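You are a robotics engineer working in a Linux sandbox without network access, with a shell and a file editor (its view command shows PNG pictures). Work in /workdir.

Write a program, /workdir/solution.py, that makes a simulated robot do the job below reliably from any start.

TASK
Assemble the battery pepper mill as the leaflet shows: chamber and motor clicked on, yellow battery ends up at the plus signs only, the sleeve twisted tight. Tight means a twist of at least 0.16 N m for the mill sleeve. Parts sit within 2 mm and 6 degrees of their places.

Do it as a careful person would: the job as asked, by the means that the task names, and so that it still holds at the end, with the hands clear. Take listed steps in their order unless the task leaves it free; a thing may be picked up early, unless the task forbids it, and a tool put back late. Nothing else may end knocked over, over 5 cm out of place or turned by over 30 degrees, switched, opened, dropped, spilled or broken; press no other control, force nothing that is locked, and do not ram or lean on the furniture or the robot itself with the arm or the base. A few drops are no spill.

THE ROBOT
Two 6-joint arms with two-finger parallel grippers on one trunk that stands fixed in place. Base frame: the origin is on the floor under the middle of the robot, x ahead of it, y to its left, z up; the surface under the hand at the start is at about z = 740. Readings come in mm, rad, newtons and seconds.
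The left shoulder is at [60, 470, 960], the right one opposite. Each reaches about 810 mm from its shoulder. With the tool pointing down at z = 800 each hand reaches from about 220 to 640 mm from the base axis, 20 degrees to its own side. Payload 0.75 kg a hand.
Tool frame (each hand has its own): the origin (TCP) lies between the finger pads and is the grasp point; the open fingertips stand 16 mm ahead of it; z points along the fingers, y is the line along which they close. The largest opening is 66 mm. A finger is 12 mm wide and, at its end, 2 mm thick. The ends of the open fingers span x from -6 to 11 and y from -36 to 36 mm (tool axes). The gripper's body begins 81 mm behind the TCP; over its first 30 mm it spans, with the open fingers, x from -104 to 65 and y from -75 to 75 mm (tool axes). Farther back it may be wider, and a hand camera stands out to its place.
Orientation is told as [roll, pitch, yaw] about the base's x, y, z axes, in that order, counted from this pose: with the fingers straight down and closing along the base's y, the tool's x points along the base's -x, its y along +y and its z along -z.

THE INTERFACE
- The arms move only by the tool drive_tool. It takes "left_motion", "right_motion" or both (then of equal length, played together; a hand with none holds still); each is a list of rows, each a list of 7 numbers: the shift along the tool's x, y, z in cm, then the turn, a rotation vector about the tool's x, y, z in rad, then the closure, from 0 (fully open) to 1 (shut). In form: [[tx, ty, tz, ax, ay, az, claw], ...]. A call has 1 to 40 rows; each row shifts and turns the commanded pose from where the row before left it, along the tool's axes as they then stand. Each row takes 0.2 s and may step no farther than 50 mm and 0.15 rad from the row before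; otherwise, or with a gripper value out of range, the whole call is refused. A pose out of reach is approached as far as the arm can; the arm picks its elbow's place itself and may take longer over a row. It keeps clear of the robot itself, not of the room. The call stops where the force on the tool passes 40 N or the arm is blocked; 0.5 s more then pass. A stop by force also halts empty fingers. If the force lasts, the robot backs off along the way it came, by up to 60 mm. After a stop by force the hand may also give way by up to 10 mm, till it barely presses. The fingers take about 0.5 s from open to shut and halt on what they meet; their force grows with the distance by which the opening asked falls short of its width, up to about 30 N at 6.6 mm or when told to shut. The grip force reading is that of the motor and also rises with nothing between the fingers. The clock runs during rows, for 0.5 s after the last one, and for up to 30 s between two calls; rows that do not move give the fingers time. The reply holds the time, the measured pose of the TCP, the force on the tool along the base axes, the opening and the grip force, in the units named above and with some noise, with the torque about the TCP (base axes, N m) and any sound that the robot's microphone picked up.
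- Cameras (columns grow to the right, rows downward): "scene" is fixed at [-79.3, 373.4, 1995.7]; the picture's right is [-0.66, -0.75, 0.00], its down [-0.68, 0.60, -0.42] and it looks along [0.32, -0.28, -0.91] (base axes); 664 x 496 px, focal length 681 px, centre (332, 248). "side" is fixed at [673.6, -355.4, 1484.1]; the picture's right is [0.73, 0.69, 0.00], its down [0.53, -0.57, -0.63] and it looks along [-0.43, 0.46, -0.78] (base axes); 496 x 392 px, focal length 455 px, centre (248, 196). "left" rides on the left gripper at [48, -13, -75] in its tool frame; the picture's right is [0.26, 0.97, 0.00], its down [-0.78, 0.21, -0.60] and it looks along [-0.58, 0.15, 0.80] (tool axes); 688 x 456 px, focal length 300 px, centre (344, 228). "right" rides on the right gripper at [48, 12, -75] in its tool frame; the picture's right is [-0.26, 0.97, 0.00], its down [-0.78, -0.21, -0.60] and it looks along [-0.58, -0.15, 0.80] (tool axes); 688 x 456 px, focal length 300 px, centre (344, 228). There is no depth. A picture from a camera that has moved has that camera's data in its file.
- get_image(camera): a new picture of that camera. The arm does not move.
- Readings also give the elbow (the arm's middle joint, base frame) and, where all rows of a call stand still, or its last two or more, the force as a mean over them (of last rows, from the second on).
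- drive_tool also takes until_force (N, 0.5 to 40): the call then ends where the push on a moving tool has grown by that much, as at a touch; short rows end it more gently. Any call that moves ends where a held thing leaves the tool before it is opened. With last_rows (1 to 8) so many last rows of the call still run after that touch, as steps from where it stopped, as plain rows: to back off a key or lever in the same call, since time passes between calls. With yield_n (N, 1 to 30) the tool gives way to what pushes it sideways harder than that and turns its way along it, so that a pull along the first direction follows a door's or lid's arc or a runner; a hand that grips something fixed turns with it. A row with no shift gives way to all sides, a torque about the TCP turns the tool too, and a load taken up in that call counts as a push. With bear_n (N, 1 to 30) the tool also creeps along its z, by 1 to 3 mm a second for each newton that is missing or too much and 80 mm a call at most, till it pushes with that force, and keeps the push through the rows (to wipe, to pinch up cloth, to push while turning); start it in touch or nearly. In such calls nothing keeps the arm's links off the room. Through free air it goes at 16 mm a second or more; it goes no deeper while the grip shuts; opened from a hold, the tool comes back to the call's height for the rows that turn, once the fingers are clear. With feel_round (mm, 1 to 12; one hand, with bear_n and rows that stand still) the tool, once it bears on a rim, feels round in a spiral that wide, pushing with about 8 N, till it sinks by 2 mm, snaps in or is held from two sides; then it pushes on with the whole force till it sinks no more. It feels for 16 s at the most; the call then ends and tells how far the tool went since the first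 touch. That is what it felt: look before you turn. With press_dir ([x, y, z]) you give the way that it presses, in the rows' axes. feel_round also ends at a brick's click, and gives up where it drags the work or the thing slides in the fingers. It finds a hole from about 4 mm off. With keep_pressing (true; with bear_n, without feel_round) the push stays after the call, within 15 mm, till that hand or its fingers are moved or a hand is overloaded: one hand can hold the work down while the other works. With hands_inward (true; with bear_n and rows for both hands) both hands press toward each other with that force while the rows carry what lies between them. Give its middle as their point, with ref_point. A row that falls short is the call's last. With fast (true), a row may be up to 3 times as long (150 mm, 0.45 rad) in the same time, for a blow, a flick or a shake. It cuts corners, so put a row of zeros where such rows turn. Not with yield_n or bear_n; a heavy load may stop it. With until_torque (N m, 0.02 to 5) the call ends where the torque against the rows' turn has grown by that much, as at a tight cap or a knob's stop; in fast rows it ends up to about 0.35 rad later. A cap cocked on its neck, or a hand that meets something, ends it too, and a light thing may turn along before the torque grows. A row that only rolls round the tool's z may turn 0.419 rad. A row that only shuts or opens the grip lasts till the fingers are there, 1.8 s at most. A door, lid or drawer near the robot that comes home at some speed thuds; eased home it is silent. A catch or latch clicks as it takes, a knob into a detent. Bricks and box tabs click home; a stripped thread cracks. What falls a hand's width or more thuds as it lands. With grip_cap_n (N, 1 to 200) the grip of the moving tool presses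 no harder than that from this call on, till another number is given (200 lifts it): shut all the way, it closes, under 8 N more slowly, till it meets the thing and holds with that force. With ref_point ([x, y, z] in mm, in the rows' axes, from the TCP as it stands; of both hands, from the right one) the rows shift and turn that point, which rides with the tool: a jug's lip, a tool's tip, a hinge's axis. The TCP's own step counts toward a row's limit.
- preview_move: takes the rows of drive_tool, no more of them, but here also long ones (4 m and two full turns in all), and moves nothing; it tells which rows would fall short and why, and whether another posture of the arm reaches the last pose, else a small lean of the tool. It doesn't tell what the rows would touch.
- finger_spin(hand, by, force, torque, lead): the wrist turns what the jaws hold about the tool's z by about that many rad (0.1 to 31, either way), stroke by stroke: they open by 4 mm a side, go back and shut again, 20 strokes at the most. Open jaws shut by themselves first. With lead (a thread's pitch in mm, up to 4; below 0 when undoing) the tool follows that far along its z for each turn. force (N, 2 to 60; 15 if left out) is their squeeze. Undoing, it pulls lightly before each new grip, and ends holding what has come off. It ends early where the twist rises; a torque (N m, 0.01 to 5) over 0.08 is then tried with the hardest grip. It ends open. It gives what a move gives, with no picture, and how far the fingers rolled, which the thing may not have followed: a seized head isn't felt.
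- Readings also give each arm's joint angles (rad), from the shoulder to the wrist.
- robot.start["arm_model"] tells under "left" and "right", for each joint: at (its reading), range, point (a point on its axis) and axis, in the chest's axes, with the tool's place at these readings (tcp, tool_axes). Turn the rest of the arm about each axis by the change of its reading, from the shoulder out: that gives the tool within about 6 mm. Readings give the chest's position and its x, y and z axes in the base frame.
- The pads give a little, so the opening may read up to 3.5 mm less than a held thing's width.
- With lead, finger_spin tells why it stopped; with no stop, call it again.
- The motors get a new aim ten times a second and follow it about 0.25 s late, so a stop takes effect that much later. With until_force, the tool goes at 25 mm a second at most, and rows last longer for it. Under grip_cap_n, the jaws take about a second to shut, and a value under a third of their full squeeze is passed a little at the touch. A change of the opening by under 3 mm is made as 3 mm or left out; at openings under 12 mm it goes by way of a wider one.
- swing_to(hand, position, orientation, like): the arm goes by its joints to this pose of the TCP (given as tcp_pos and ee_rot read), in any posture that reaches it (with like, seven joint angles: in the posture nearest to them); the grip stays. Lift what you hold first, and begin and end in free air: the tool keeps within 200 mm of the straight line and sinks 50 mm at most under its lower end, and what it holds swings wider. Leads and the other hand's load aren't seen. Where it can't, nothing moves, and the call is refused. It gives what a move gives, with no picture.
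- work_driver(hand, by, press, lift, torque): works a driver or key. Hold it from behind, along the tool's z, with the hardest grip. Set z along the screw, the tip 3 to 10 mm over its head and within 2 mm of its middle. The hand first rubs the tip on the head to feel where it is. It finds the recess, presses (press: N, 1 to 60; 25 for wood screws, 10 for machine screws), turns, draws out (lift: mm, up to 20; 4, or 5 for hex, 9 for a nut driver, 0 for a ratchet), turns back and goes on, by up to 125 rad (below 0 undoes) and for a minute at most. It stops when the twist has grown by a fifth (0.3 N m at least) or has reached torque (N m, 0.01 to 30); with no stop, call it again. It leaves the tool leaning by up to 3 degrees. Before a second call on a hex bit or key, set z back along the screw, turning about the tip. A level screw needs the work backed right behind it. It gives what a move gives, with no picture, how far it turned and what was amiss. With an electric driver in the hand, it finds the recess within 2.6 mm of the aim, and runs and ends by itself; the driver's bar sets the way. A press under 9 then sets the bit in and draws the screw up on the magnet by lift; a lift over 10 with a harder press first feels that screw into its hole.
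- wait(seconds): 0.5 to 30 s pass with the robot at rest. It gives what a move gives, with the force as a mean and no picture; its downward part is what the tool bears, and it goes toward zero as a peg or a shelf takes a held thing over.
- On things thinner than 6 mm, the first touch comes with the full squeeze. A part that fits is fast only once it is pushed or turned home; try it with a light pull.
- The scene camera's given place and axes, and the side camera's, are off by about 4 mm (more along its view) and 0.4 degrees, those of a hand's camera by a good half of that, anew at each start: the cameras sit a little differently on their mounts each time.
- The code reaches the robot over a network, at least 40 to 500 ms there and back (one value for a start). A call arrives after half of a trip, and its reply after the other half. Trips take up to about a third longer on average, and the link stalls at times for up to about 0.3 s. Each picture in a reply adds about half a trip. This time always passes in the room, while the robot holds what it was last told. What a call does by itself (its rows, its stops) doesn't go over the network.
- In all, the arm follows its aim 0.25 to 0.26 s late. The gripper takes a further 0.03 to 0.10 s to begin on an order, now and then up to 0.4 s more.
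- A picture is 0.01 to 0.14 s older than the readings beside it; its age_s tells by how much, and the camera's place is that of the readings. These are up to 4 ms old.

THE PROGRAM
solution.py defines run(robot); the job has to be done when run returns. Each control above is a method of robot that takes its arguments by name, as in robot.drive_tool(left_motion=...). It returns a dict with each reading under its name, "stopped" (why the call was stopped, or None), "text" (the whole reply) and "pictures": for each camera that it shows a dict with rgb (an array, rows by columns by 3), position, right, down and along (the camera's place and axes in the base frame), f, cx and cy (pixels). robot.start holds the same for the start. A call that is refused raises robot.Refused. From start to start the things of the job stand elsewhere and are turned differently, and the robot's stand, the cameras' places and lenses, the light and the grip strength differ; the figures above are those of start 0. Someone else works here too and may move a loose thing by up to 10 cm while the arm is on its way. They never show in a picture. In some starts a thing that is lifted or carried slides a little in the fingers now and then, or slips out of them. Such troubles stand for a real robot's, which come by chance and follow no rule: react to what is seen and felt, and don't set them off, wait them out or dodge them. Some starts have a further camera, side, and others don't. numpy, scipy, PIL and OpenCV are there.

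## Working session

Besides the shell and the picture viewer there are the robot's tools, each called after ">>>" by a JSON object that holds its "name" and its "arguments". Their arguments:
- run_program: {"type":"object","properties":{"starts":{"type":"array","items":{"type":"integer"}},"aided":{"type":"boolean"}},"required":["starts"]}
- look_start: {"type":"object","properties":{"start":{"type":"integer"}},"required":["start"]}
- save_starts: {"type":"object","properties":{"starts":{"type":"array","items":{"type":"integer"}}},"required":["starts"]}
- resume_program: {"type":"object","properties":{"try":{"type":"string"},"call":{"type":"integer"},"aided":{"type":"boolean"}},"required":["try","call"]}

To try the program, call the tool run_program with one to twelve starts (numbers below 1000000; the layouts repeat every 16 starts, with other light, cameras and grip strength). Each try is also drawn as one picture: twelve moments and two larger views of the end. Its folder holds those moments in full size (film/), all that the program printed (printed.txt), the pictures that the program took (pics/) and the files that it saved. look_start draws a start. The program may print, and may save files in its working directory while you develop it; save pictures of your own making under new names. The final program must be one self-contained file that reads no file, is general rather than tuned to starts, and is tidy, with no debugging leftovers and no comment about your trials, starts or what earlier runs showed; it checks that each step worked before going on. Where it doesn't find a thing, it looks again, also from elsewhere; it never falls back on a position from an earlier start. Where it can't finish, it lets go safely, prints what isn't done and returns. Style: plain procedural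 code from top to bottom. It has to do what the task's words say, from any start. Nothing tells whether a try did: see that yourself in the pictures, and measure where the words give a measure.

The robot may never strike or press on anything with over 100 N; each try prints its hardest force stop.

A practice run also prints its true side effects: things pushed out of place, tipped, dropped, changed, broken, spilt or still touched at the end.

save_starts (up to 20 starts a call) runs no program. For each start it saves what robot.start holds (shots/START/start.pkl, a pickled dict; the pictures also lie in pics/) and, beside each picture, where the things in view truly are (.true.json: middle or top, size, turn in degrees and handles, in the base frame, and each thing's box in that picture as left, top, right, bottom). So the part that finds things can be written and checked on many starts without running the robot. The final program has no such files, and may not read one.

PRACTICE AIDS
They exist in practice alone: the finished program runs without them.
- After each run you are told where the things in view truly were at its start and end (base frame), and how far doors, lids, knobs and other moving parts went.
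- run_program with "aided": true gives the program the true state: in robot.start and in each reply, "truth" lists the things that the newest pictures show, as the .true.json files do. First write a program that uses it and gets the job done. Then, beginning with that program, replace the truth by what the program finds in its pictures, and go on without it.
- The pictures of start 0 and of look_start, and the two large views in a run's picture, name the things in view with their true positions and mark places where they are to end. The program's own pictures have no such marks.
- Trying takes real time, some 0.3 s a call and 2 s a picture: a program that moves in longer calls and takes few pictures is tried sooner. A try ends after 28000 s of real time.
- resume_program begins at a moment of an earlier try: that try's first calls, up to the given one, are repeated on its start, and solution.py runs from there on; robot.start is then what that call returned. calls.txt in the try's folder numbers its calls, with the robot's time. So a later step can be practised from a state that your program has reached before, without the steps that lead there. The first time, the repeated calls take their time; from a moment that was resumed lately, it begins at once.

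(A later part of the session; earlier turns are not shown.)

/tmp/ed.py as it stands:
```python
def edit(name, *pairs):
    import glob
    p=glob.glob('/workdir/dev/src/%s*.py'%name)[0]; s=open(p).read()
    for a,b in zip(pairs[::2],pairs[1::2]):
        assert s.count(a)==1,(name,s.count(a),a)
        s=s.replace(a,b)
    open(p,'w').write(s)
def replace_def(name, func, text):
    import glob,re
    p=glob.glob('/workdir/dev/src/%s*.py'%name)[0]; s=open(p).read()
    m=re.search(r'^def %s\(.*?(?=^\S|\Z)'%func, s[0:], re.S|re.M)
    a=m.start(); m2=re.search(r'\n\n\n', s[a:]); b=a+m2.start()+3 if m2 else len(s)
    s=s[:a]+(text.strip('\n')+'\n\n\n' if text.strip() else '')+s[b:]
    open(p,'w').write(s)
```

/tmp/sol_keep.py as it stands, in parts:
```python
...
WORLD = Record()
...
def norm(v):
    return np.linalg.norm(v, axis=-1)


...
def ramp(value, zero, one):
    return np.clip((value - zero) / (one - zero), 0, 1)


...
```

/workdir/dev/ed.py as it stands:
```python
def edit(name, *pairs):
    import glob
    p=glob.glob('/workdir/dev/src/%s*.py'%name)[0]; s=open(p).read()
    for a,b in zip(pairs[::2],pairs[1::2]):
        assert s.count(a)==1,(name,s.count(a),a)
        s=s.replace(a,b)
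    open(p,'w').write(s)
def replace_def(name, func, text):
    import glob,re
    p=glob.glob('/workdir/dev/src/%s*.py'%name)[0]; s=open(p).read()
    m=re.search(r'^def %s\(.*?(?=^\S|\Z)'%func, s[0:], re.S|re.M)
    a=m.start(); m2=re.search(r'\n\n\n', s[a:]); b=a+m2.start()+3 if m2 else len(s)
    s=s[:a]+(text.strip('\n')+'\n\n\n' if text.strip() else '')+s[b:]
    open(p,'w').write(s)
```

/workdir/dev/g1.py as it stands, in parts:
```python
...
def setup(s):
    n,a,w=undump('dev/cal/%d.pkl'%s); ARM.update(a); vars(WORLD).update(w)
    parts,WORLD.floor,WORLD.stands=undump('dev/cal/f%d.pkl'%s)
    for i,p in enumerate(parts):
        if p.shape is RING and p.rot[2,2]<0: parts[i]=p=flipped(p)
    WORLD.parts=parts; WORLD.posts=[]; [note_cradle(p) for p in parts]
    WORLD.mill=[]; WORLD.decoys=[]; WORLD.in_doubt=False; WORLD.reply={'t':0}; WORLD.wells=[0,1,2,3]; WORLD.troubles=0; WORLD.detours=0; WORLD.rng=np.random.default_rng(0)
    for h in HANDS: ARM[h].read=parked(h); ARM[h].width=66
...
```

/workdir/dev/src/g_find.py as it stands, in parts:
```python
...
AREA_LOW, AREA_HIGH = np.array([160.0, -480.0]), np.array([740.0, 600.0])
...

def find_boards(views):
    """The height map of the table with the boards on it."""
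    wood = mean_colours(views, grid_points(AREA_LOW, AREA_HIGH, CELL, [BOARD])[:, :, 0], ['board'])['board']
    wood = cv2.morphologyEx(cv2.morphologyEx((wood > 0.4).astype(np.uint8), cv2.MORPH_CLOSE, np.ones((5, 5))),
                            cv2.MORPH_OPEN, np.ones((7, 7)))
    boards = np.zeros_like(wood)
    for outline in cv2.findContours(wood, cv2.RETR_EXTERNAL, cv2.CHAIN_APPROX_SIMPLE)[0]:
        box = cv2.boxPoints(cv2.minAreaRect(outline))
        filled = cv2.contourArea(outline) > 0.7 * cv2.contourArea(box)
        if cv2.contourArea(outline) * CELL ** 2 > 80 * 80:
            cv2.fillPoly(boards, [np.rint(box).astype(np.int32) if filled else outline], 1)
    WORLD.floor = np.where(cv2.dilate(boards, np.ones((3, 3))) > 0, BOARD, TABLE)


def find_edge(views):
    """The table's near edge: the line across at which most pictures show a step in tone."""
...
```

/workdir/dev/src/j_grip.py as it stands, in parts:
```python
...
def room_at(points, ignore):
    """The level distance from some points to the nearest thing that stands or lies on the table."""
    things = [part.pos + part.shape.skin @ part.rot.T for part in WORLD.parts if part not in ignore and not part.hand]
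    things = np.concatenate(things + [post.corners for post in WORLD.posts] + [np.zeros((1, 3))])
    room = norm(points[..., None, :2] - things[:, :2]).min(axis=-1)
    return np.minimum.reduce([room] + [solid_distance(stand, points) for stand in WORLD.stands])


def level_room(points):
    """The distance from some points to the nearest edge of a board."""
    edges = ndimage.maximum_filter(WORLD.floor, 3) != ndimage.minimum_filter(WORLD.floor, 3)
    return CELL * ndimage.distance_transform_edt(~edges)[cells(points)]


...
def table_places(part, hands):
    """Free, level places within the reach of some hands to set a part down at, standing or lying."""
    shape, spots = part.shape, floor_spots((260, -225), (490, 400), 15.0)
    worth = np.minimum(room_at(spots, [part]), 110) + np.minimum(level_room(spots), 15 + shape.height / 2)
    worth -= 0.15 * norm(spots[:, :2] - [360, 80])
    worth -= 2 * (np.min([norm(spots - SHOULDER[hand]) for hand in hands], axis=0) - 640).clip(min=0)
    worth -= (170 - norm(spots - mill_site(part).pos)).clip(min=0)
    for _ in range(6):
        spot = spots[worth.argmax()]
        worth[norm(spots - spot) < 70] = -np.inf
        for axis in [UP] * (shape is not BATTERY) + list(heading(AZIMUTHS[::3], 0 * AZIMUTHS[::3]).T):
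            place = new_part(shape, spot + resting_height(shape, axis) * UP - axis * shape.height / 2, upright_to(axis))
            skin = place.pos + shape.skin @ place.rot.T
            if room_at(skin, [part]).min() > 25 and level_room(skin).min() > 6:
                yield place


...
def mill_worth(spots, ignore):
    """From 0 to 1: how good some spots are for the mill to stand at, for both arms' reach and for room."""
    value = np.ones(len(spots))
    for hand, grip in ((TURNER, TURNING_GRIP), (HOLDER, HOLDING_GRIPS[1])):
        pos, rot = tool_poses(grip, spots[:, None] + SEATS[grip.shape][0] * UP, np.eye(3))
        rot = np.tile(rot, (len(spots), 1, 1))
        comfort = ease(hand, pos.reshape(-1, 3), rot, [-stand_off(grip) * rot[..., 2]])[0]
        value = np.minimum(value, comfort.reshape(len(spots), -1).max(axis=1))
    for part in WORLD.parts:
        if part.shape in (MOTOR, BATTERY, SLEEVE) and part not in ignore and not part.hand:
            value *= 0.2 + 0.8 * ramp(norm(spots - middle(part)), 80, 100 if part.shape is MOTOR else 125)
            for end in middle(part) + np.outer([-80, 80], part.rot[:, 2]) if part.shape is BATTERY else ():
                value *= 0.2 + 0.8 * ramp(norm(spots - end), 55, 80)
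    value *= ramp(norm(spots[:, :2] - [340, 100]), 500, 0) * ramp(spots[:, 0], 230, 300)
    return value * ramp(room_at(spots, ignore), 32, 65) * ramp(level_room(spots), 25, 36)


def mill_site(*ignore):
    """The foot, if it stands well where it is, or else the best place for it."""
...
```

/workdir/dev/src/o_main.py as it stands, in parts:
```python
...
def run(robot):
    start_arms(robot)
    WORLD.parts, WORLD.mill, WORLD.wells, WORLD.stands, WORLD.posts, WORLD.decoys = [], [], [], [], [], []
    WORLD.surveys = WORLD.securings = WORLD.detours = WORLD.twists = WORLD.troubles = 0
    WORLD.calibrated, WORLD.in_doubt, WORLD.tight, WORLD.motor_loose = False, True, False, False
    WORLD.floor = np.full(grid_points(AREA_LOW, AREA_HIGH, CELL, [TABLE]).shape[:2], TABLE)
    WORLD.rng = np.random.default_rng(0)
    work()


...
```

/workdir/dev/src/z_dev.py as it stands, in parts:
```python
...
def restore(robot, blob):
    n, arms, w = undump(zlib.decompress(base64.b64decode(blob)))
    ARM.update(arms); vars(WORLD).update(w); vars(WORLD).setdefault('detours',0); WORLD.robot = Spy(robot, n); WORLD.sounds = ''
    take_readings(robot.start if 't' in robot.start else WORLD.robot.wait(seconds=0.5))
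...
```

```bash
cd /workdir && cat dev/src/k_pick.py dev/src/l_place.py
```

```text
# ---------------------------------------------------------------- measuring parts

SURE = 0.28
# How far a part may be off, as shifts and turns: in the tool's axes when held, else in those of the base.
IN_HAND = np.array([2.5, 0.5, 2.5, 0.025, 0.1, 0.025])
ON_TABLE = np.array([2.0, 2.0, 1.0, 0.01, 0.01, 0.001])
NEARBY = np.vstack([np.zeros(3), ring_points(14.0, 0.0, AZIMUTHS[::6])])


def others_than(*parts):
    return [part for part in WORLD.parts if part not in parts]


def loose_parts(shape):
    return [part for part in others_than(*WORLD.mill) if part.shape is shape]


def group_score(group):
    """How well the last fit laid the edges of some parts on those in the pictures, from 0 to 1."""
    support = sum(part.support for part in group)
    return sum(part.score * part.support for part in group) / support if support >= 25 else 0.0


def states(parts):
    return [(part, dict(vars(part))) for part in parts]


def recall(saved, rot=np.eye(3), shift=0.0):
    for part, state in saved:
        vars(part).update(state, pos=rot @ state['pos'] + shift, rot=rot @ state['rot'])


def refit(groups, views, **options):
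    """Fits groups of parts to pictures and tells whether they show each group; if not, nothing is moved."""
    before = states(part for group, _ in groups for part in group)
    if views:
        fit_groups(groups, views, WORLD.parts, **options)
        if all(group_score(group) > SURE for group, _ in groups):
            return True
    recall(before)
    return False


def best_fit(group, views, moves, spread):
    """Like refit, for a group that may have moved: it is tried after each move (a turn and a shift)."""
    before, best = states(group), (0.0, None)
    for i, (rot, shift) in enumerate(moves if views else ()):
        recall(before, rot, shift)
        for share, starts in ((1.0, 100), (0.8, 30)):
            fit_groups([(group, share * spread)], views, WORLD.parts, starts=starts)
        score, support = group_score(group), sum(part.support for part in group)
        merit = score * support ** 0.5 * (score > SURE) * (0.85 if i else 1)
        best = max(best, (merit, states(group)), key=lambda tried: tried[0])
        TRACE.append('%.2f' % group_score(group))  # DEV
    recall(best[1] or before)
    print('DEV locate', group[-1].shape.name, len(group), len(views), *TRACE[:12], 'best %.2f' % group_score(group), (middle(group[0]) - middle(Record(**before[0][1]))).round(1), np.degrees(angle_between(group[0].rot[:, 2], before[0][1]['rot'][:, 2])).round(1)); TRACE.clear()  # DEV
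    return best[1] is not None


def locate(group, views, shifts=NEARBY):
    return best_fit(group, views, [(np.eye(3), shift) for shift in shifts], ON_TABLE * [2.5, 2.5, 1, 1, 1, 1])


def colour_at(part, radius, heights, colour, views):
    """How like a colour (0 to 1) some rings round a part look, where the pictures show them."""
    rings, seen = ring_points(radius, np.array(heights)[:, None], AZIMUTHS).reshape(-1, 3), [np.zeros(5)]
    for view in views:
        pos, rot = world_pose(part, view)
        points = pos + rings @ rot.T
        seen.append(sample(layers(view)[colour], project(view, points)[0][None])[0, visible(view, points, WORLD.parts)])
    return np.concatenate(seen).mean() / 255


def polarity(battery, views):
    """Above 0 if a battery's yellow end is where its model has it, below 0 if it is the other end."""
    return sum(sign * (colour_at(battery, 7.5, heights, 'yellow', views) - colour_at(battery, 7.5, heights, 'green', views))
               for heights, sign in (((39, 45), 1), ((5, 11), -1)))


def lose(part):
    WORLD.parts.remove(part)
    WORLD.decoys.append(part)
    WORLD.in_doubt = True
    raise Trouble(f'the {part.shape.name} is not where it was taken to be')


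def examine(hand, part):
    """Fits a loose part to close pictures, trying it upright and the other way round too. Gives the pictures."""
    shape, views, others = part.shape, inspect(hand, part, 2), others_than(part)
    if not views:
        raise Trouble(f'the {hand} hand finds no place from which to see the {shape.name}')
    locate([part], views)
    twins = []
    for start in (part, flipped(part)):
        twins.append(new_part(shape, start.pos, start.rot))
        fit_part(twins[-1], views, 2.5, 0.1, others, starts=50)
        if abs(start.rot[2, 2]) > 0.9:
            axis = np.sign(start.rot[2, 2]) * UP
            centre = np.r_[middle(part)[:2], WORLD.floor[cells(middle(part))] + shape.height / 2]
            twins.append(new_part(shape, centre - axis * shape.height / 2, aligned(twins[-1].rot, UP, axis)))
            fit_groups([([twins[-1]], ON_TABLE * [1.3, 1.3, 1, 0.6, 0.6, 1])], views, others, starts=50)
    best = max(twins, key=lambda twin: twin.score * twin.support ** 0.5 * (1 + 0.1 * (twin.rot[2, 2] > 0.999)))
    print('DEV examine', shape.name, [(round(float(t.score), 2), int(t.support), round(float(np.degrees(np.arccos(t.rot[2, 2]))))) for t in twins], (middle(best) - middle(part)).round(1), middle(best).round(1))  # DEV
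    if best.score < SURE:
        lose(part)
    part.pos, part.rot = best.pos, best.rot
    print('DEV polarity', polarity(part, views)) if shape is BATTERY else 0  # DEV
    if (shape is RING and part.rot[2, 2] < -0.5) or (shape is BATTERY and polarity(part, views) < 0):
        part.pos, part.rot = flipped(part).pos, flipped(part).rot
    note_cradle(part)
    return views


def between_pads(part):
    """Whether the axis of a held part passes behind the fingertips."""
    points = part.pos + steps(0, part.shape.height, 1)[:, None] * part.rot[:, 2]
    return np.any((np.abs(points[:, 0] - PAD_MIDDLE) < 8) & (points[:, 2] < FINGERTIP))


def check_hold(hand):
    """Looks how the part lies in the hand: it may slide, or swing about the line between the pads."""
    part, view = ARM[hand].held, steady_look(hand)
    pinch, centre, axis = part.reach * UP, middle(part), part.rot[:, 2]
    swings = about(1, np.radians([0, 15, -15, 30, -30, 45, -45, 60, -60, 75, -75, 90, -90]))
    moves = [(rot, pinch + outward * UP - rot @ (pinch + slide * axis))
             for slide, outward in ((0, 0), (-10, 0), (10, 0), (0, 8)) for rot in swings]
    seen = holds(hand, part.shape) and best_fit([part], [view], moves, IN_HAND * [1.5, 1, 1.5, 1, 1, 1])
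    part.slipping = not (seen and between_pads(part))
    if part.slipping:
        raise Trouble(f'the {part.shape.name} is not held as it should be')
    if norm(middle(part) - centre) > 7 or angle_between(part.rot[:, 2], axis) > 0.15:
        raise Trouble(f'the {part.shape.name} has slid in the fingers')
    return view


# ---------------------------------------------------------------- picking up and setting down

def holds(hand, shape):
    return -6 < ARM[hand].width - WIDTH[shape] < 2.5


def centre_on(hand, pos, rot):
    """Brings the middle between the fingers onto that of this pose, so that both touch at once."""
    for _ in range(4):
        aside = pose_error(hand, pos, rot)[0] @ rot * [1, 1, 0]
        TRACE.append('c%.1f,%.1f' % tuple(aside[:2]))  # DEV
        if np.all(np.abs(aside) < [0.9, 0.45, 1]):
            break
        nudge(hand, np.zeros(3), 0.7 * rot @ aside, rot)
    print('DEV centre', *TRACE) if LOUD > 1 else 0; TRACE.clear()  # DEV


def grasp(hand, part, grip, like):
    """Advances the open fingers round a part and shuts them, gently at first."""
    rot = aligned(like, grip.rot[:, 2], part.rot[:, 2])
    pos = part.pos - rot @ grip.pos
    if glide(hand, pos, rot, np.zeros(3), rot[:, 2]) < 3:
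        centre_on(hand, pos, rot)
        set_opening(hand, 0.0, grip_cap_n=6)
        set_opening(hand, 0.0, grip_cap_n=200)
        pause()
        print('DEV closed', part.shape.name, ARM[hand].width, WORLD.reply[hand + '_gripper_force'])  # DEV
        if holds(hand, part.shape):
            return
    open_and_leave(hand, opening_for(part.shape), -stand_off(grip) * rot[:, 2])
    raise Trouble(f'the fingers did not get hold of the {part.shape.name}')


def open_and_leave(hand, width, shift):
    set_opening(hand, width)
    pause()
    shift_hand(hand, shift)


def pick(hand, part, grip, views):
    """Takes a part up from where it lies. If it does not stay put in the fingers, it is lowered back."""
    value, q = table_options(hand, grip, part, [part])
    set_opening(hand, opening_for(part.shape))
    best = choose(hand, value, q[1], f'take the {part.shape.name}')
    views, examined = views + [steady_look(hand)], middle(part)
    if not locate([part], views[-1:]) or norm(middle(part) - examined) > 5:
        raise Trouble(f'the {part.shape.name} is not seen where it lay a moment ago')
    fit_part(part, views, 1.5, 0.03, WORLD.parts)
    grasp(hand, part, grip, forward(hand, q[0, best])[1])
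    (origin, frame), lying = tool_pose(hand), states([part])
    pos, rot = (part.pos - origin) @ frame, frame.T @ part.rot
    along = (grip.reach * UP - pos) @ rot[:, 2]
    pinch, level = (pos + along * rot[:, 2]) * [1, 0, 1], unit(rot[:, 2] * [1, 0, 1])
    part.pos, part.rot, part.reach = pinch - along * level, aligned(rot, UP, level), grip.reach
    part.hand, ARM[hand].held = hand, part
    shift_hand(hand, 45 * UP)
    withdraw(hand)
    if not attempt(lambda: check_hold(hand)):
        if holds(hand, part.shape):
            glide(hand, origin, frame, np.zeros(3), -UP)
            let_go(hand, opening_for(part.shape), -stand_off(grip) * frame[:, 2])
            recall(lying)
        raise Trouble(f'the {part.shape.name} has to be taken anew')


def let_go(hand, width, shift):
    part = ARM[hand].held
    (part.pos, part.rot), part.hand, ARM[hand].held = world_pose(part), None, None
    open_and_leave(hand, width, shift)


def put_down(hand, place):
    """Sets the held part down on the table."""
    part = ARM[hand].held
    park(OTHER[hand])
    value, q = table_options(hand, part, place, [part])
    best = choose(hand, value, q[2], f'set the {part.shape.name} down')
    check_hold(hand)
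    rot = aligned(forward(hand, q[0, best])[1], part.rot[:, 2], place.rot[:, 2])
    if glide(hand, place.pos - rot @ part.pos - 2 * UP, rot, middle(part), -UP) > 7:
        raise Trouble(f'something is in the way where the {part.shape.name} is to be set down')
    let_go(hand, opening_for(part.shape), -stand_off(part) * rot[:, 2])


def lower_blindly(hand):
    """Lowers a part that is held in an unknown way onto a free spot until it touches, and lets go."""
    part, rot = ARM[hand].held, tool_axes(AZIMUTHS, np.pi / 2, 0.0)
    park(OTHER[hand])
    for place in table_places(part, [hand]):
        pos = np.r_[middle(place)[:2], WORLD.floor[cells(middle(place))] + FINGERTIP + 3]
        value, q = ease(hand, pos, rot, [part.shape.height * UP])
        if value.any():
            value[value > 0] *= ramp(clearance(hand, q[0, value > 0], FULL_OPENING), -1, 9)
            glide(hand, pos, rot[choose(hand, value, q[1], f'lay the {part.shape.name} down')], np.zeros(3), -UP)
            let_go(hand, FULL_OPENING, 60 * UP)
            lose(part)
    raise Trouble(f'there is no room to lay the {part.shape.name} down')


def detours(part, options, goal, least):
    """Moves on the table that open a way from a part to a goal: (value, hand, grip, place, the part to move)."""
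    yield stopover_toward(part, options, goal) + (part,)
    for other in others_than(part, *WORLD.mill):
        if not part.hand and norm(middle(other) - middle(part)) < 200:
            freed = best_way(takes(part, [part, other]), options, goal, [part, other])[0]
            if freed > least:
                yield stopover(other, lambda place: freed * (norm(middle(place) - middle(part)) > 150)) + (other,)


def get_hold(part, options, goal):
    """Takes a part with a grip that brings it to a goal, and gives the hand.

    Where there is no good grip, it moves the part or one that is in the way instead, and gives None.
    """
    def plan():
        return best_way(takes(part, [part]), options, goal, [part])

    views = []
    if not part.hand:
        hand = plan()[1] or ('left' if part.pos[1] > 0 else 'right')
        park(OTHER[hand])
        views = examine(hand, part)
    value, hand, grip = plan()
    print('DEV plan', part.shape.name, round(value, 2), hand, grip and (round(np.degrees(np.arccos(-grip.rot[2, 2]))), grip.reach), WORLD.reply['t'])  # DEV
    place, moved = None, part
    if value < 0.2:
        detour = max(detours(part, options, goal, 2 * value), key=lambda way: way[0])
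        print('DEV detour', detour[0], detour[1], detour[3] and middle(detour[3]), detour[4].shape.name)  # DEV
        if detour[0] > (2 + 2 * WORLD.detours) * value:
            value, hand, grip, place, moved = detour
            WORLD.detours += 1
    if not hand:
        raise Trouble(f'there is no way to take the {part.shape.name} to its place')
    park(OTHER[hand])
    if not moved.hand:
        pick(hand, moved, grip, views if moved is part else examine(hand, moved))
    if place:
        put_down(hand, place)
    return None if place else hand


# ---------------------------------------------------------------- putting a part on the mill

SNAPPING = (CHAMBER, MOTOR)
MOST_CHECKS = 3
# The openings at which both fingertips meet the top of a part.
TIP_OPENING = {RING: 19, SHAFT: 0, CHAMBER: 46, MOTOR: 0, BATTERY: 0}


def pose_over(part, seat, height, like):
    """The tool's pose that has the held part this high over its seat."""
    rot = aligned(like, part.rot[:, 2], seat.rot[:, 2])
    return seat.pos + height * WORLD.mill[0].rot[:, 2] - rot @ part.pos, rot


def ends(seat):
    """The heights, in a part's own frame, of its lower and its upper end when it is on the mill."""
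    return (0.0, seat.shape.height) if seat.rot[2, 2] > 0 else (seat.shape.height, 0.0)


def junction(seat, heights):
    """Points round a part's seat, at some heights over it."""
    base, radius = seat.pos + ends(seat)[0] * seat.rot[:, 2], max(seat.shape.radius, 13) + 1.5
    return np.concatenate([base + ring_points(radius, height, AZIMUTHS[::3]) for height in heights])


def settle(mill):
    """Stands the model of the mill upright on the table, as the fits would let it drift."""
    foot, top = mill[0], middle(mill[-1])
    rot = aligned(np.eye(3), foot.rot[:, 2], UP)
    shift = np.r_[(top - rot @ top)[:2], WORLD.floor[cells(foot.pos)] - rot[2] @ foot.pos]
    recall(states(mill), rot, shift)


def measure(views, scale, *groups):
    """Fits the mill, and further groups of parts, to the same pictures. From scale 1 on it may have been pushed."""
    views, spread = [view for view in views if view], np.r_[ON_TABLE[:5], 0.04 if on_mill(MOTOR) else 0.001]
    settle(WORLD.mill)
    if scale >= 1 and not locate(WORLD.mill, views):
        WORLD.in_doubt = True
        raise Trouble('the mill is not where it was taken to be')
    if not refit([*groups, (WORLD.mill, spread * max(scale, 0.8))], views):
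        raise Trouble('the pictures do not show the mill and its next part as they should be')


def line_up(hand):
    """Brings the held part to just over its opening, measuring with both hands' cameras. Gives the tool's axes."""
    part, helper, seat = ARM[hand].held, OTHER[hand], next_seat()
    value, q = seat_options(hand, part, seat, [part])
    best = choose(hand, value, q[1], f'bring the {part.shape.name} to the mill')
    like = forward(hand, q[0, best])[1]

    def side_view(known):
        points = junction(next_seat(), [seat.clear + 1, seat.clear + 14])
        return look_at(helper, points, [known], [part], 120.0, q[:, best], steepest=0.7)

    measure([side_view(check_hold(hand)), steady_look(hand)], 1.5, ([part], IN_HAND * 1.5))
    if norm(next_seat().pos - seat.pos) > 12:
        raise Trouble('the mill has been moved')
    for height in (8, 6, 4):
        seat = next_seat()
        glide(hand, *pose_over(part, seat, seat.clear + height, like), part.pos + ends(seat)[0] * part.rot[:, 2], -UP)
        first = steady_look(helper)
        views = [first, side_view(first), look(hand)]
        before = world_pose(part)[0] - seat.pos
        measure(views, 0.7, ([part], IN_HAND * 0.7))
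        print('DEV lined', [bool(v) for v in views], (world_pose(part)[0] - next_seat().pos - before).round(1), round(part.score, 2), round(group_score(WORLD.mill), 2))  # DEV
        if norm(world_pose(part)[0] - next_seat().pos - before) < 1.8:
            break
    return like


def yielding(hand, point):
    """The change of an arm's command that presses a point of the tool straight down with 1 N more."""
    pos, rot = tool_pose(hand)
    return -jacobian(hand, posture(hand), pos + rot @ point)[2] / STIFFNESS


def clicked():
    return 'snap' in WORLD.sounds


def press(hand, point, most):
    """Presses straight down with a point of the tool, harder and harder until it snaps; then eases off."""
    arm, (pos, rot) = ARM[hand], tool_pose(hand)
    jac, way = jacobian(hand, posture(hand), pos + rot @ point), yielding(hand, point)
    lag, load = arm.command - arm.read, 0
    while load < most and not clicked():
        miss = pose_error(hand, pos, rot, point)[0]
        if miss[2] > 7 or arm.force[2] > 33:
            break
        drive(hand, [arm.command + 4 * way + np.linalg.solve(jac, np.r_[miss[:2], np.zeros(4)])], rest=2)
        load += 4
        print('DEV press', load, (-pose_error(hand, pos, rot, point)[0]).round(1), np.degrees(turn_vector(tool_pose(hand)[1] @ rot.T)).round(1), arm.force) if LOUD > 1 else 0  # DEV
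    drive(hand, [arm.read + lag + 2 * way], rest=2)
    print('DEV eased', load, (-pose_error(hand, pos, rot, point)[0]).round(1), arm.force)  # DEV


def release_height(hand, seat, like):
    """How far over its seat the held part is let go: if it can drop into place, where the fingers are still clear."""
    part = ARM[hand].held
    for height in steps(seat.release, seat.entry - 3, 1) if part.shape in DROPPING else [seat.release]:
        q = posture_near(hand, *pose_over(part, seat, height, like), posture(hand))
        if clearance(hand, q, WIDTH[part.shape] + 5)[0] > 2.5:
            break
    return height


def put_on(hand):
    """Lowers the held part into its place, clicks it on if it is of that kind, and lets go."""
    part, like = ARM[hand].held, line_up(hand)
    seat, snaps = next_seat(), part.shape in SNAPPING
    tip, goal = part.pos + ends(seat)[0] * part.rot[:, 2], release_height(hand, seat, like) - 2.0 * snaps
    WORLD.sounds = ''
    height = goal + glide(hand, *pose_over(part, seat, goal, like), tip, -UP)
    print('DEV height', round(height, 1), 'entry', seat.entry, 'goal', goal, ARM[hand].force)  # DEV
    if height > min(seat.entry - 2, seat.release + 6):
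        raise Trouble(f'the {part.shape.name} stops {height:.0f} mm over its place')
    if snaps:
        press(hand, tip, 36)
    width = WIDTH[part.shape] + 5 if part.shape in DROPPING else opening_for(part.shape)
    let_go(hand, width, way_out(part, tool_pose(hand)[1]))
    part.pos, part.rot, part.checks = seat.pos, aligned(part.rot, UP, seat.rot[:, 2]), MOST_CHECKS


def seen_on_mill(part, views):
    """Fits the next part to pictures, at or over its seat, and tells whether they show it there."""
    seat, spread = next_seat(), np.array([1, 1, 3, 0.02, 0.02, 0.02])
    twins = [new_part(part.shape, seat.pos + rise * UP, part.rot) for rise in steps(0, seat.entry, 9)]
    for twin in twins:
        fit_part(twin, views, spread[:3], spread[3:], others_than(part))
    best = max(twins, key=lambda twin: twin.score * twin.support ** 0.5)
    part.pos, part.rot = best.pos, best.rot
    print('DEV seated?', [(round(float(t.score), 2), int(t.support)) for t in twins], colour_at(part, 10.6, [16.6], 'red', views) if part.shape is RING else polarity(part, views) if part.shape is BATTERY else '')  # DEV
    if part.shape is RING and colour_at(part, 10.6, [16.6], 'red', views) > 0.5:
        return False
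    if part.shape is BATTERY and polarity(part, views) < 0.1:
        return False
    return refit([([part], spread), (WORLD.mill, ON_TABLE)], views)


def push_home(part):
    """Presses a part that is in line down with the fingertips."""
    shape, upper = part.shape, ends(part)[1]
    grip = new_grip(shape, np.pi * (upper == 0), 0.0, upper, FINGERTIP)
    grip.pos[0] = 4 * (TIP_OPENING[shape] == 0)
    hand = max(HANDS, key=lambda hand: table_options(hand, grip, part, WORLD.parts)[0].max())
    value, q = table_options(hand, grip, part, [part] + WORLD.mill)
    park(OTHER[hand])
    set_opening(hand, TIP_OPENING[shape])
    best = choose(hand, value, q[1], f'press the {shape.name}')
    side = look_at(OTHER[hand], skin_points(part), [], [part], 150.0, q[:2, best], steepest=0.7)
    if not refit([([part] + WORLD.mill, ON_TABLE)], [view for view in (side, steady_look(hand)) if view]):
        raise Trouble(f'the {shape.name} is not seen under the fingertips')
    rot = aligned(forward(hand, q[0, best])[1], UP, -UP)
    sunk = middle(part)[2] - middle(next_seat())[2] + 2
    if glide(hand, part.pos - rot @ grip.pos - sunk * UP, rot, FINGERTIP * UP, -UP) > 1:
        press(hand, FINGERTIP * UP, 40 if shape in SNAPPING else 8)
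    shift_hand(hand, 40 * UP)


def add_part():
    """Puts the next part on the mill, or makes a move that prepares that."""
    seat = next_seat()
    loose = loose_parts(seat.shape)
    if len(loose) > 1:
        loose.sort(key=lambda part: (not part.hand, -best_way(takes(part, [part]), seat_options, seat, [part])[0]))
    hand = get_hold(loose[0], seat_options, seat)
    if hand:
        put_on(hand)


def check_seat(part):
    """Counts a part as fitted once it is seen in its place, and presses it if it is not home.

    When its checks are used up, it counts as loose again, and so is taken off and put on anew.
    """
    shape, views = part.shape, []
    part.checks -= 1
    points = junction(next_seat(), SEATS[shape][2] + np.array([1, 14]) if shape.radius < 20 else [-20, 25])
    for hand in HANDS:
        views += filter(None, [look_at(hand, points, views, [part], 110 + 0.4 * shape.height,
                                       steepest=0.8 if shape is RING else 0.6)])
    settle(WORLD.mill + [part])
    if not locate(WORLD.mill + [part], views) or not seen_on_mill(part, views):
        lose(part)
    seat = next_seat()
    off, lean = middle(part) - middle(seat), angle_between(part.rot[:, 2], seat.rot[:, 2])
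    print('DEV off seat', shape.name, off.round(1), np.degrees(lean).round(1), round(part.score, 2), part.support, WORLD.sounds)  # DEV
    if norm(off[:2]) > 2.5 or lean > 0.1 or off[2] > 1.6 or (shape in SNAPPING and part.checks and not clicked()):
        if part.checks and shape in TIP_OPENING:
            push_home(part)
        raise Trouble(f'the {shape.name} was not home: {norm(off):.1f} mm and {np.degrees(lean):.0f} degrees off')
    part.pos, part.rot, part.checks = seat.pos, aligned(part.rot, UP, seat.rot[:, 2]), 0
    WORLD.mill.append(part)


def read_labels():
    """Finds out which wells are at the plus labels. Of each kind, the one farther from the batteries is filled first."""
    motor, views = on_mill(MOTOR), []
    top = motor.pos + np.concatenate([ring_points(23.5, height, AZIMUTHS[::3]) for height in (LABEL_FROM, 106)])
    for hand in HANDS:
        views += filter(None, [look_at(hand, top, views, [motor], 130.0, steepest=0.75)])
    if not turn_to_labels(motor, views, others_than(motor)):
        raise Trouble('the labels of the motor cannot be read')
    measure(views, 1.0)
    source = SHOULDER['left' if sum(part.pos[1] - motor.pos[1] for part in loose_parts(BATTERY)) > 0 else 'right']
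    WORLD.wells = [well for kind in (PLUS_WELLS, MINUS_WELLS)
                   for well in sorted(kind, key=lambda well: (motor.rot @ WELLS[well]) @ (source - motor.pos))]


def set_up_foot():
    """Stands the foot where both hands can work on the mill, unless it stands at such a place."""
    foot, site = loose_parts(FOOT)[0], mill_site()
    print('DEV foot', foot.pos.round(), site.pos.round())  # DEV
    if site is not foot:
        hand = get_hold(foot, table_options, site)
        if hand:
            put_down(hand, site)
        return
    park('right')
    examine('left', foot)
    if foot.rot[2, 2] > 0.995:
        WORLD.mill = [foot]


def may_roll(part):
    """Whether a part lies aslant, with one end on a board, so that a touch of the board can set it rolling."""
    return part.shape in (MOTOR, SLEEVE) and not part.hand and 0.09 < abs(part.rot[2, 2]) < 0.5


def secure(part):
    """Moves a part that may roll away to a level place, if it can be taken well."""
    value, hand, grip, place = stopover_toward(part, seat_options, seat_on(mill_site(part), part.shape))
    print('DEV secure', part.shape.name, value, hand, place and (middle(place), place.rot[:, 2]))  # DEV
    WORLD.securings += 1
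    if value > 0.1:
        park(OTHER[hand])
        pick(hand, part, grip, examine(hand, part))
        put_down(hand, place)
```

```bash
cd /workdir && cat > /tmp/e1.py <<'EOF'
exec(open('/workdir/dev/ed.py').read())
edit('n_', "        find_boards(views)\n", "        find_boards(views)\n        find_edge(views)\n")
edit('o_', "    WORLD.rng = np.random.default_rng(0)\n", "    WORLD.edge, WORLD.rng = AREA_LOW[0], np.random.default_rng(0)\n")
edit('j_', "    worth -= (170 - norm(spots - mill_site(part).pos)).clip(min=0)\n",
 "    worth -= (170 - norm(spots - mill_site(part).pos)).clip(min=0) + 2 * (WORLD.edge + 100 - spots[:, 0]).clip(min=0)\n",
 "            if room_at(skin, [part]).min() > 25 and level_room(skin).min() > 6:\n",
 "            if room_at(skin, [part]).min() > 25 and level_room(skin).min() > 6 and skin[:, 0].min() > WORLD.edge + 30:\n",
 "    value *= ramp(norm(spots[:, :2] - [340, 100]), 500, 0) * ramp(spots[:, 0], 230, 300)\n",
 "    value *= ramp(norm(spots[:, :2] - [340, 100]), 500, 0) * ramp(spots[:, 0], 230, 300)\n    value *= ramp(spots[:, 0] - WORLD.edge, 30, 55)\n")
edit('z_', "vars(WORLD).setdefault('detours',0);", "[vars(WORLD).setdefault(k,v) for k,v in (('detours',0),('securings',3),('edge',185.))]; [vars(p).setdefault('slipping',False) for p in WORLD.parts];")
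EOF
python3 /tmp/e1.py
python3 - <<'EOF'
import re
s=open('/workdir/dev/g1.py').read()
s=s.replace("WORLD.mill=[]; WORLD.decoys=[];","WORLD.edge={1:236,3:236,5:236,9:236,13:236,15:236,4:284}.get(s,184); WORLD.mill=[]; WORLD.decoys=[];")
open('/workdir/dev/g1.py','w').write(s)
EOF
(OMP_NUM_THREADS=1 python3 dev/g1.py 4 6 9 > /tmp/g1a.txt 2>&1 &) ; OMP_NUM_THREADS=1 python3 dev/g1.py 1 3 13 15 > /tmp/g1b.txt 2>&1; sleep 20; cat /tmp/g1a.txt /tmp/g1b.txt
```

```text
L4 SECURE motor 0.31 l60/4/50 (array([410., 285., 802.]), array([0., 0., 1.])) t4 foot [345.  60.] move 0.96 l15/5/21|ing 1.00 l0/11.5/14|aft 0.95 l30/11/36|ber 1.00 l0/5/35|tor 1.00 l0/4/50|ery 0.50 r90/12.3/28|ery 0.48 r90/12.3/28|ery 0.18 r105/13.8/22 DETOUR 0.21 r90/12.3/22 battery [ 380. -225.  747.] t17|ery 0.20 r105/12.3/28|eve 0.51 r60/4/105 t56
L6 SECURE motor 0.35 l60/4/80 (array([290., 195., 792.]), array([0., 0., 1.])) t4 foot [372.  83.]|ing 1.00 l0/11.5/14|aft 1.00 l0/11/36|ber 1.00 l0/5/35|tor 1.00 l0/4/50|ery 0.51 r90/12.3/25|ery 0.50 r90/12.3/25|ery 0.27 r90/12.3/22|ery 0.29 r90/12.3/22|eve 0.87 r60/4/85 t62
L9 SECURE motor 0.87 l75/4/50 (array([425., 270., 776.]), array([0.5, 0.9, 0. ])) t5 foot [405.  90.] move 0.72 l30/5/21|ing 1.00 l0/11.5/14|aft 0.95 l30/11/36|ber 1.00 l0/5/35|tor 0.92 l45/4/50|ery 0.52 r90/12.3/25|ery 0.50 r90/12.3/28|ery 0.34 r90/12.3/22|ery 0.41 r90/12.3/22|eve 0.08 r90/10/65 DETOUR 0.15 r120/10/85 sleeve [335. -15. 766.] t4 t44
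L1 foot [315. 110.] move 0.97 l15/5/21|ing 0.57 l30/11.5/15|aft 0.97 l15/11/36|ber 1.00 l0/5/35|tor 0.84 l90/4/50|ery 0.51 r90/12.3/25|ery 0.51 r90/12.3/28|ery 0.22 r105/12.3/22|ery 0.13 l90/12.3/22 DETOUR 0.18 l90/12.3/22 battery [470. 180. 747.] t16|eve 0.11 l75/10/85 DETOUR 0.57 r120/4/65 sleeve [ 335. -225.  766.] t6|eve 0.87 r60/4/85 t70
L3 SECURE sleeve 0.08 l135/4/25 (array([455., 390., 776.]), array([0.5, 0.9, 0. ])) t3 foot [305. 100.] move 1.00 l0/5/21|ing 0.48 l30/11.5/15|aft 1.00 l0/11/36|ber 1.00 l0/5/35|tor 0.31 l90/10/50|ery 0.46 r90/12.3/28|ery 0.44 r90/12.3/28|ery 0.16 r105/13.8/22 DETOUR 0.04 l105/13.8/22 battery [470. 150. 747.] t22|ery 0.05 l90/13.8/22 DETOUR 0.14 l90/12.3/22 battery [470. 150. 747.] t19|ery 0.46 l90/12.3/12|eve 0.01 r105/10/105 DETOUR 0.08 l135/4/25 sleeve [425. 210. 766.] t5|eve 0.85 l75/4/85 t95
L13 foot [405.  80.] move 0.93 l30/5/21|ing 1.00 l0/11.5/14|aft 1.00 l0/11/36|ber 1.00 l0/5/35|tor 0.87 l75/4/50|ery 0.51 r90/12.3/28|ery 0.51 r90/12.3/28|ery 0.34 r90/12.3/22|ery 0.42 r90/12.3/22|eve 0.62 r90/4/85 t41
L15 foot [295. 150.] move 0.97 l15/5/21|ing 0.95 l30/11.5/15|aft 1.00 l0/11/36|ber 1.00 l0/5/35|tor 0.50 l90/4/65|ery 0.48 r90/12.3/25|ery 0.30 l90/12.3/28|ery 0.17 r105/13.8/22 DETOUR 0.17 r90/12.3/22 battery [ 335. -195.  747.] t18|ery 0.11 l105/13.8/22 DETOUR 0.10 l105/13.8/22 battery [470. 180. 747.] t16|eve 0.87 r60/4/85 t82
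```

```bash
cd /workdir && cat dev/src/m_twist.py dev/src/c_move.py; cat dev/tr.sh; cat dev/full.py; cat dev/build.py
```

```text
# ---------------------------------------------------------------- twisting the sleeve tight

WOUND_UP = 2.7
# Torques in N m: what has to be felt, with a margin over the 0.16 asked for, and where the turn ends early.
TIGHT_TWIST, ENOUGH_TWIST = 0.21, 0.55
HOLDING_RISES = (0.0, 1.5, 4.5)


def twist_felt(hand):
    """The mean torque with which the sleeve resists a clockwise turn."""
    readings = []
    for _ in range(4):
        pause()
        readings.append(-ARM[hand].moment @ tool_pose(hand)[1][:, 2])
    return np.mean(readings)


def roll(hand, angle):
    """Turns the tool clockwise about its own axis."""
    drive(hand, [ARM[hand].command - SIDE[hand] * angle * np.eye(6)[5]])


def grip_sleeve():
    """Takes the sleeve from above, with the wrist wound up for a long turn."""
    sleeve, rot = on_mill(SLEEVE), tool_axes(0.0, np.pi / 2, 0.0)
    top = sleeve.pos - rot @ TURNING_GRIP.pos
    q = inverse(TURNER, *tool_poses(TURNING_GRIP, sleeve.pos + stand_off(TURNING_GRIP) * UP, np.eye(3)))
    if np.isnan(q).all():
        raise Trouble('the sleeve is out of reach from above')
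    goal = q[np.nanargmin(np.abs(q[:, 5] - SIDE[TURNER] * WOUND_UP))]
    set_opening(TURNER, FULL_OPENING)
    travel(TURNER, goal)
    band = sleeve.pos + np.concatenate([ring_points(27.0, height, AZIMUTHS[::3]) for height in (0, 110, 135)])
    side = look_at(HOLDER, band, [], [], 190.0, [goal, inverse(TURNER, top, forward(TURNER, goal)[1])], steepest=0.4)
    measure([side, steady_look(TURNER)], 1.5)
    rel('before')  # DEV
    grasp(TURNER, sleeve, TURNING_GRIP, forward(TURNER, goal)[1])


def hold_flange(rise):
    """Takes the mill from the side by the motor's flange, since the motor can turn in the chamber. Gives the grip."""
    motor, choices = on_mill(MOTOR), []
    for grip in HOLDING_GRIPS:
        pos, rot = tool_poses(grip, motor.pos, np.eye(3))
        value, q = ease(HOLDER, pos, rot, [-stand_off(grip) * rot[..., 2]])
        good = value > 0
        for postures in q[:, good] if good.any() else ():
            value[good] *= ramp(clearance(HOLDER, postures, FULL_OPENING, ignore=WORLD.mill), 3, 20) ** 0.5
        choices.append((value, q, grip))
    value, q, grip = max(choices, key=lambda choice: choice[0].max())
    set_opening(HOLDER, FULL_OPENING)
    best = choose(HOLDER, value, q[1], 'hold the mill')
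    measure([steady_look(HOLDER)], 1.0)
    grasp(HOLDER, new_part(CHAMBER, motor.pos + rise * UP, motor.rot), grip, forward(HOLDER, q[0, best])[1])
    rel('held')  # DEV
    print('DEV holder', (tool_pose(HOLDER)[0] + 5 * tool_pose(HOLDER)[1][:, 2] - WORLD.mill[0].pos).round(1), value.max())  # DEV
    return grip


def click_on_again():
    """Draws the sleeve and the motor up a little and presses them down until the motor snaps in."""
    pos, rot = tool_pose(TURNER)
    glide(TURNER, pos + 4.5 * UP, rot, np.zeros(3), UP)
    WORLD.sounds = ''
    glide(TURNER, pos, rot, np.zeros(3), -UP)
    press(TURNER, np.zeros(3), 40)
    WORLD.motor_loose = not clicked()


def tighten():
    """Runs the sleeve down its thread, then twists it tight against the other hand, pressing down meanwhile."""
    arm, sleeve, foot = ARM[TURNER], on_mill(SLEEVE), on_mill(FOOT)
    park(HOLDER)
    grip_sleeve()
    idle, lag, way = twist_felt(TURNER), arm.command - arm.read, yielding(TURNER, np.zeros(3))
    WORLD.sounds = ''
    if not WORLD.tight:
        drive(TURNER, [arm.command + 7 * way])
        for _ in range(4 * (not WORLD.twists)):
            roll(TURNER, 0.78)
        sleeve.pos = foot.pos + (SEATS[SLEEVE][0] - THREAD_LENGTH) * foot.rot[:, 2]
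        drive(TURNER, [arm.command + 12 * way])
        grip = hold_flange(HOLDING_RISES[WORLD.twists % len(HOLDING_RISES)])
        WORLD.twists += 1
        felt = [0.0]
        while len(felt) < 20 and felt[-1] < ENOUGH_TWIST:
            roll(TURNER, 0.075)
            felt.append(twist_felt(TURNER) - idle)
        print('DEV twist', round(idle, 2), np.array(felt), arm.force, WORLD.sounds)  # DEV
        WORLD.tight = np.mean(sorted(felt)[-2:]) > TIGHT_TWIST
        WORLD.motor_loose |= 'pop' in WORLD.sounds
        roll(TURNER, -felt[-1] / 12)
        open_and_leave(HOLDER, FULL_OPENING, -stand_off(grip) * tool_pose(HOLDER)[1][:, 2])
        drive(TURNER, [arm.read + lag], rest=2)
    if WORLD.motor_loose:
        click_on_again()
    open_and_leave(TURNER, FULL_OPENING, stand_off(TURNING_GRIP) * UP)
    measure([steady_look(HOLDER), look(TURNER)], 1.0)
    rel('after')  # DEV
    if WORLD.motor_loose or not WORLD.tight:
        raise Trouble('the motor has come loose' if WORLD.tight else 'the sleeve does not feel tight yet')


# ---------------------------------------------------------------- moving the arms

# Friction lets each joint trail its command either way, the more the farther out the hand's weight hangs.
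# The shoulder also sags.
PLAY = np.array([0.0017, 0.0055, 0.002, 0.0018, 0.0035, 0.0025])
PLAY_PER_MM = np.array([0, 2.7e-5, 1.4e-5, 0, 0, 0])
SAG = np.array([0, 0.008, 0, 0, 0, 0])
STIFFNESS = np.array([150.0, 200.0, 330.0, 50.0, 90.0, 40.0]) * 1000
LEVER = np.array([500.0, 500.0, 400.0, 200.0, 250.0, 60.0])


def take_readings(reply):
    for hand, arm in ARM.items():
        arm.read_pos = np.array(reply[hand + '_tcp_pos'])
        arm.read_rot = (Rotation.from_euler('xyz', reply[hand + '_ee_rot']).as_matrix()
                        @ np.diag([-1.0, 1.0, -1.0]))
        joints = np.delete(reply[hand + '_joint angles'], 2)
        arm.read = posture_near(hand, arm.read_pos, arm.read_rot, joints, ideal=True)
        arm.width = reply[hand + '_width']
        arm.force = np.array(reply[hand + '_ft_force'])
        arm.moment = np.array(reply[hand + '_moment'])
    WORLD.reply = reply
    WORLD.sounds += ''.join(line for line in reply['text'].splitlines() if line.startswith('heard'))
    return reply


def start_arms(robot):
    WORLD.robot, WORLD.sounds = robot, ''
    for hand in HANDS:
        ARM[hand] = Record(claw=0.0, held=None, adrift=False, ways=np.zeros(6), sag=SAG, biases=[])
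        set_calibration(hand, np.zeros(30))
    take_readings(robot.start)
    for arm in ARM.values():
        arm.command = arm.read.copy()


def posture(hand):
    """The true joint angles."""
    return ARM[hand].read + joint_error(hand, ARM[hand].read)


def tool_pose(hand):
    return forward(hand, posture(hand))


def rows_through(hand, commands):
    """Rows of drive_tool that take the command through these postures, straight in joint space."""
    arm = ARM[hand]
    rows, last = [], arm.command
    for command in commands:
        for count in itertools.count(max(1, int(np.abs(command - last).max() / 0.2 + 0.999))):
            pos, rot = forward(hand, np.linspace(last, command, count + 1), ideal=True)
            shifts = np.einsum('nji,nj->ni', rot[:-1], np.diff(pos, axis=0))
            turns = turn_vector(rot[:-1].transpose(0, 2, 1) @ rot[1:])
            if norm(shifts).max() < 48 and norm(turns).max() < 0.145:
                break
        rows += np.c_[shifts / 10, turns, np.full(count, arm.claw)].tolist()
        last = command
    return rows


def drive(hand, commands, rest=0, **options):
    """Plays a list of commanded postures, and then some rows at rest."""
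    arm = ARM[hand]
    rows = rows_through(hand, commands) + [[0.0] * 6 + [arm.claw]] * rest
    for first in range(0, len(rows), 40):
        reply = take_readings(WORLD.robot.drive_tool(**{hand + '_motion': rows[first:first + 40]}, **options))
        if reply['stopped'] or any(key.startswith(hand + ' hand') for key in reply):
            arm.command, arm.ways, arm.adrift = arm.read.copy(), np.zeros(6), not reply['stopped']
            raise Trouble(f'the {hand} hand was stopped: {reply["stopped"] or "a row fell short"}')
    arm.command = ([arm.command] + commands)[-1]


def anchor(hand):
    """Makes the commanded pose known again, after a row fell short, by commanding the pose that is read."""
    arm = ARM[hand]
    command = arm.read.copy()
    take_readings(WORLD.robot.swing_to(
        hand=hand, position=WORLD.reply[hand + '_tcp_pos'], orientation=WORLD.reply[hand + '_ee_rot'],
        like=WORLD.reply[hand + '_joint angles']))
    arm.command, arm.adrift = command, False


def pause():
    take_readings(WORLD.robot.wait(seconds=0.5))


def joint_play(hand, q):
    pos, rot = forward(hand, q)
    return PLAY + PLAY_PER_MM * np.abs(jacobian(hand, q, pos - 130 * rot[:, 2])[2])


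def follow(hand, path, fine=False):
    """Moves along true postures, taking up the play of each joint that has to move.

    A fine move builds on the present command, so that it also makes up for a steady error.
    """
    arm, play, first = ARM[hand], joint_play(hand, path[-1]), posture(hand)
    lag = arm.command - arm.read
    slack = np.where(SAG > 0, np.clip(lag + arm.sag, -play, play), arm.ways * play)
    last, commands, error = first, [], lag - slack if fine else -SAG
    for q in path:
        moving = np.abs(q - last) * LEVER > 0.1
        slack = np.where(moving, np.sign(q - last) * play, slack)
        last = np.where(moving, q, last)
        commands.append(last - joint_error(hand, last) + slack + error)
    drive(hand, commands)
    arm.ways = np.sign(slack)
    sag = np.clip(arm.ways * play - arm.command + arm.read, 0, 2.3 * SAG)
    arm.sag = np.where((posture(hand) - first) * arm.ways * LEVER > 1, 0.4 * arm.sag + 0.6 * sag, arm.sag)


def nudge(hand, point, shift, rot):
    """A short step of a point of the tool. A stiff joint is not turned back a little if the others can step in."""
    q, (pos, axes), weight = posture(hand), tool_pose(hand), np.array([1, 1, 1, 70, 70, 70])
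    jac = jacobian(hand, q, pos + axes @ point) * weight[:, None]
    wanted = np.r_[shift, 0.5 * turn_vector(rot @ axes.T)] * weight
    change = np.linalg.solve(jac, wanted)
    idle = (change * ARM[hand].ways < 0) & (np.abs(change) < joint_play(hand, q)) & (PLAY_PER_MM > 0)
    instead = np.linalg.lstsq(jac * ~idle, wanted, rcond=None)[0]
    will_do = norm(jac[:3] @ instead - shift) < max(0.5, 0.45 * norm(shift))
    follow(hand, [q + (instead if will_do else change)], fine=True)


def pose_error(hand, pos, rot, point=np.zeros(3)):
    """How far a point of the tool (tool frame) is from where this pose puts it, and the angle."""
    p, r = tool_pose(hand)
    return pos + rot @ point - p - r @ point, norm(turn_vector(rot @ r.T))


def set_opening(hand, width, **options):
    ARM[hand].claw = float(np.clip(1 - width / FULL_OPENING, 0, 1))
    drive(hand, [], rest=1, **options)


#!/bin/bash
for d in runs/$1_*; do echo "== ${d#*start}"; grep -E "^[0-9]+ s:|Error|Not done|DEV twist|DEV detour|DEV rel|heard: (thud|pop|crack)|DEV holder" $d/log.txt | sed -E "s/\('[a-z ]+', /(/g" | cut -c1-${W:-170} | head -${N:-24}; done
@guarded
def run(robot):
    global LOUD; LOUD=2
    if 'BLOB' in globals():
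        restore(robot,BLOB); work()
    else: _run(Spy(robot))
    builtins.print(left_to_do())
import sys,glob,base64,zlib,os
# usage: build.py experiment.py [checkpoint.pkl]   |   build.py final
src=''.join(open(f).read() for f in sorted(glob.glob('dev/src/[a-y]_*.py')))
if sys.argv[1]=='final':
    src=''.join(l for l in src.splitlines(True) if not l.rstrip().endswith('# DEV'))
else:
    src+=open('dev/src/z_dev.py').read()
    if len(sys.argv)>2: src+='BLOB=%r\n'%base64.b64encode(zlib.compress(open(sys.argv[2],'rb').read())).decode()
    src+=open('dev/h.py').read()+open(sys.argv[1]).read()
compile(src,'solution.py','exec')
open('solution.py','w').write(src.rstrip()+'\n')
```

```bash
cd /workdir && python3 dev/build.py dev/full.py
```

```text
(no output)
```

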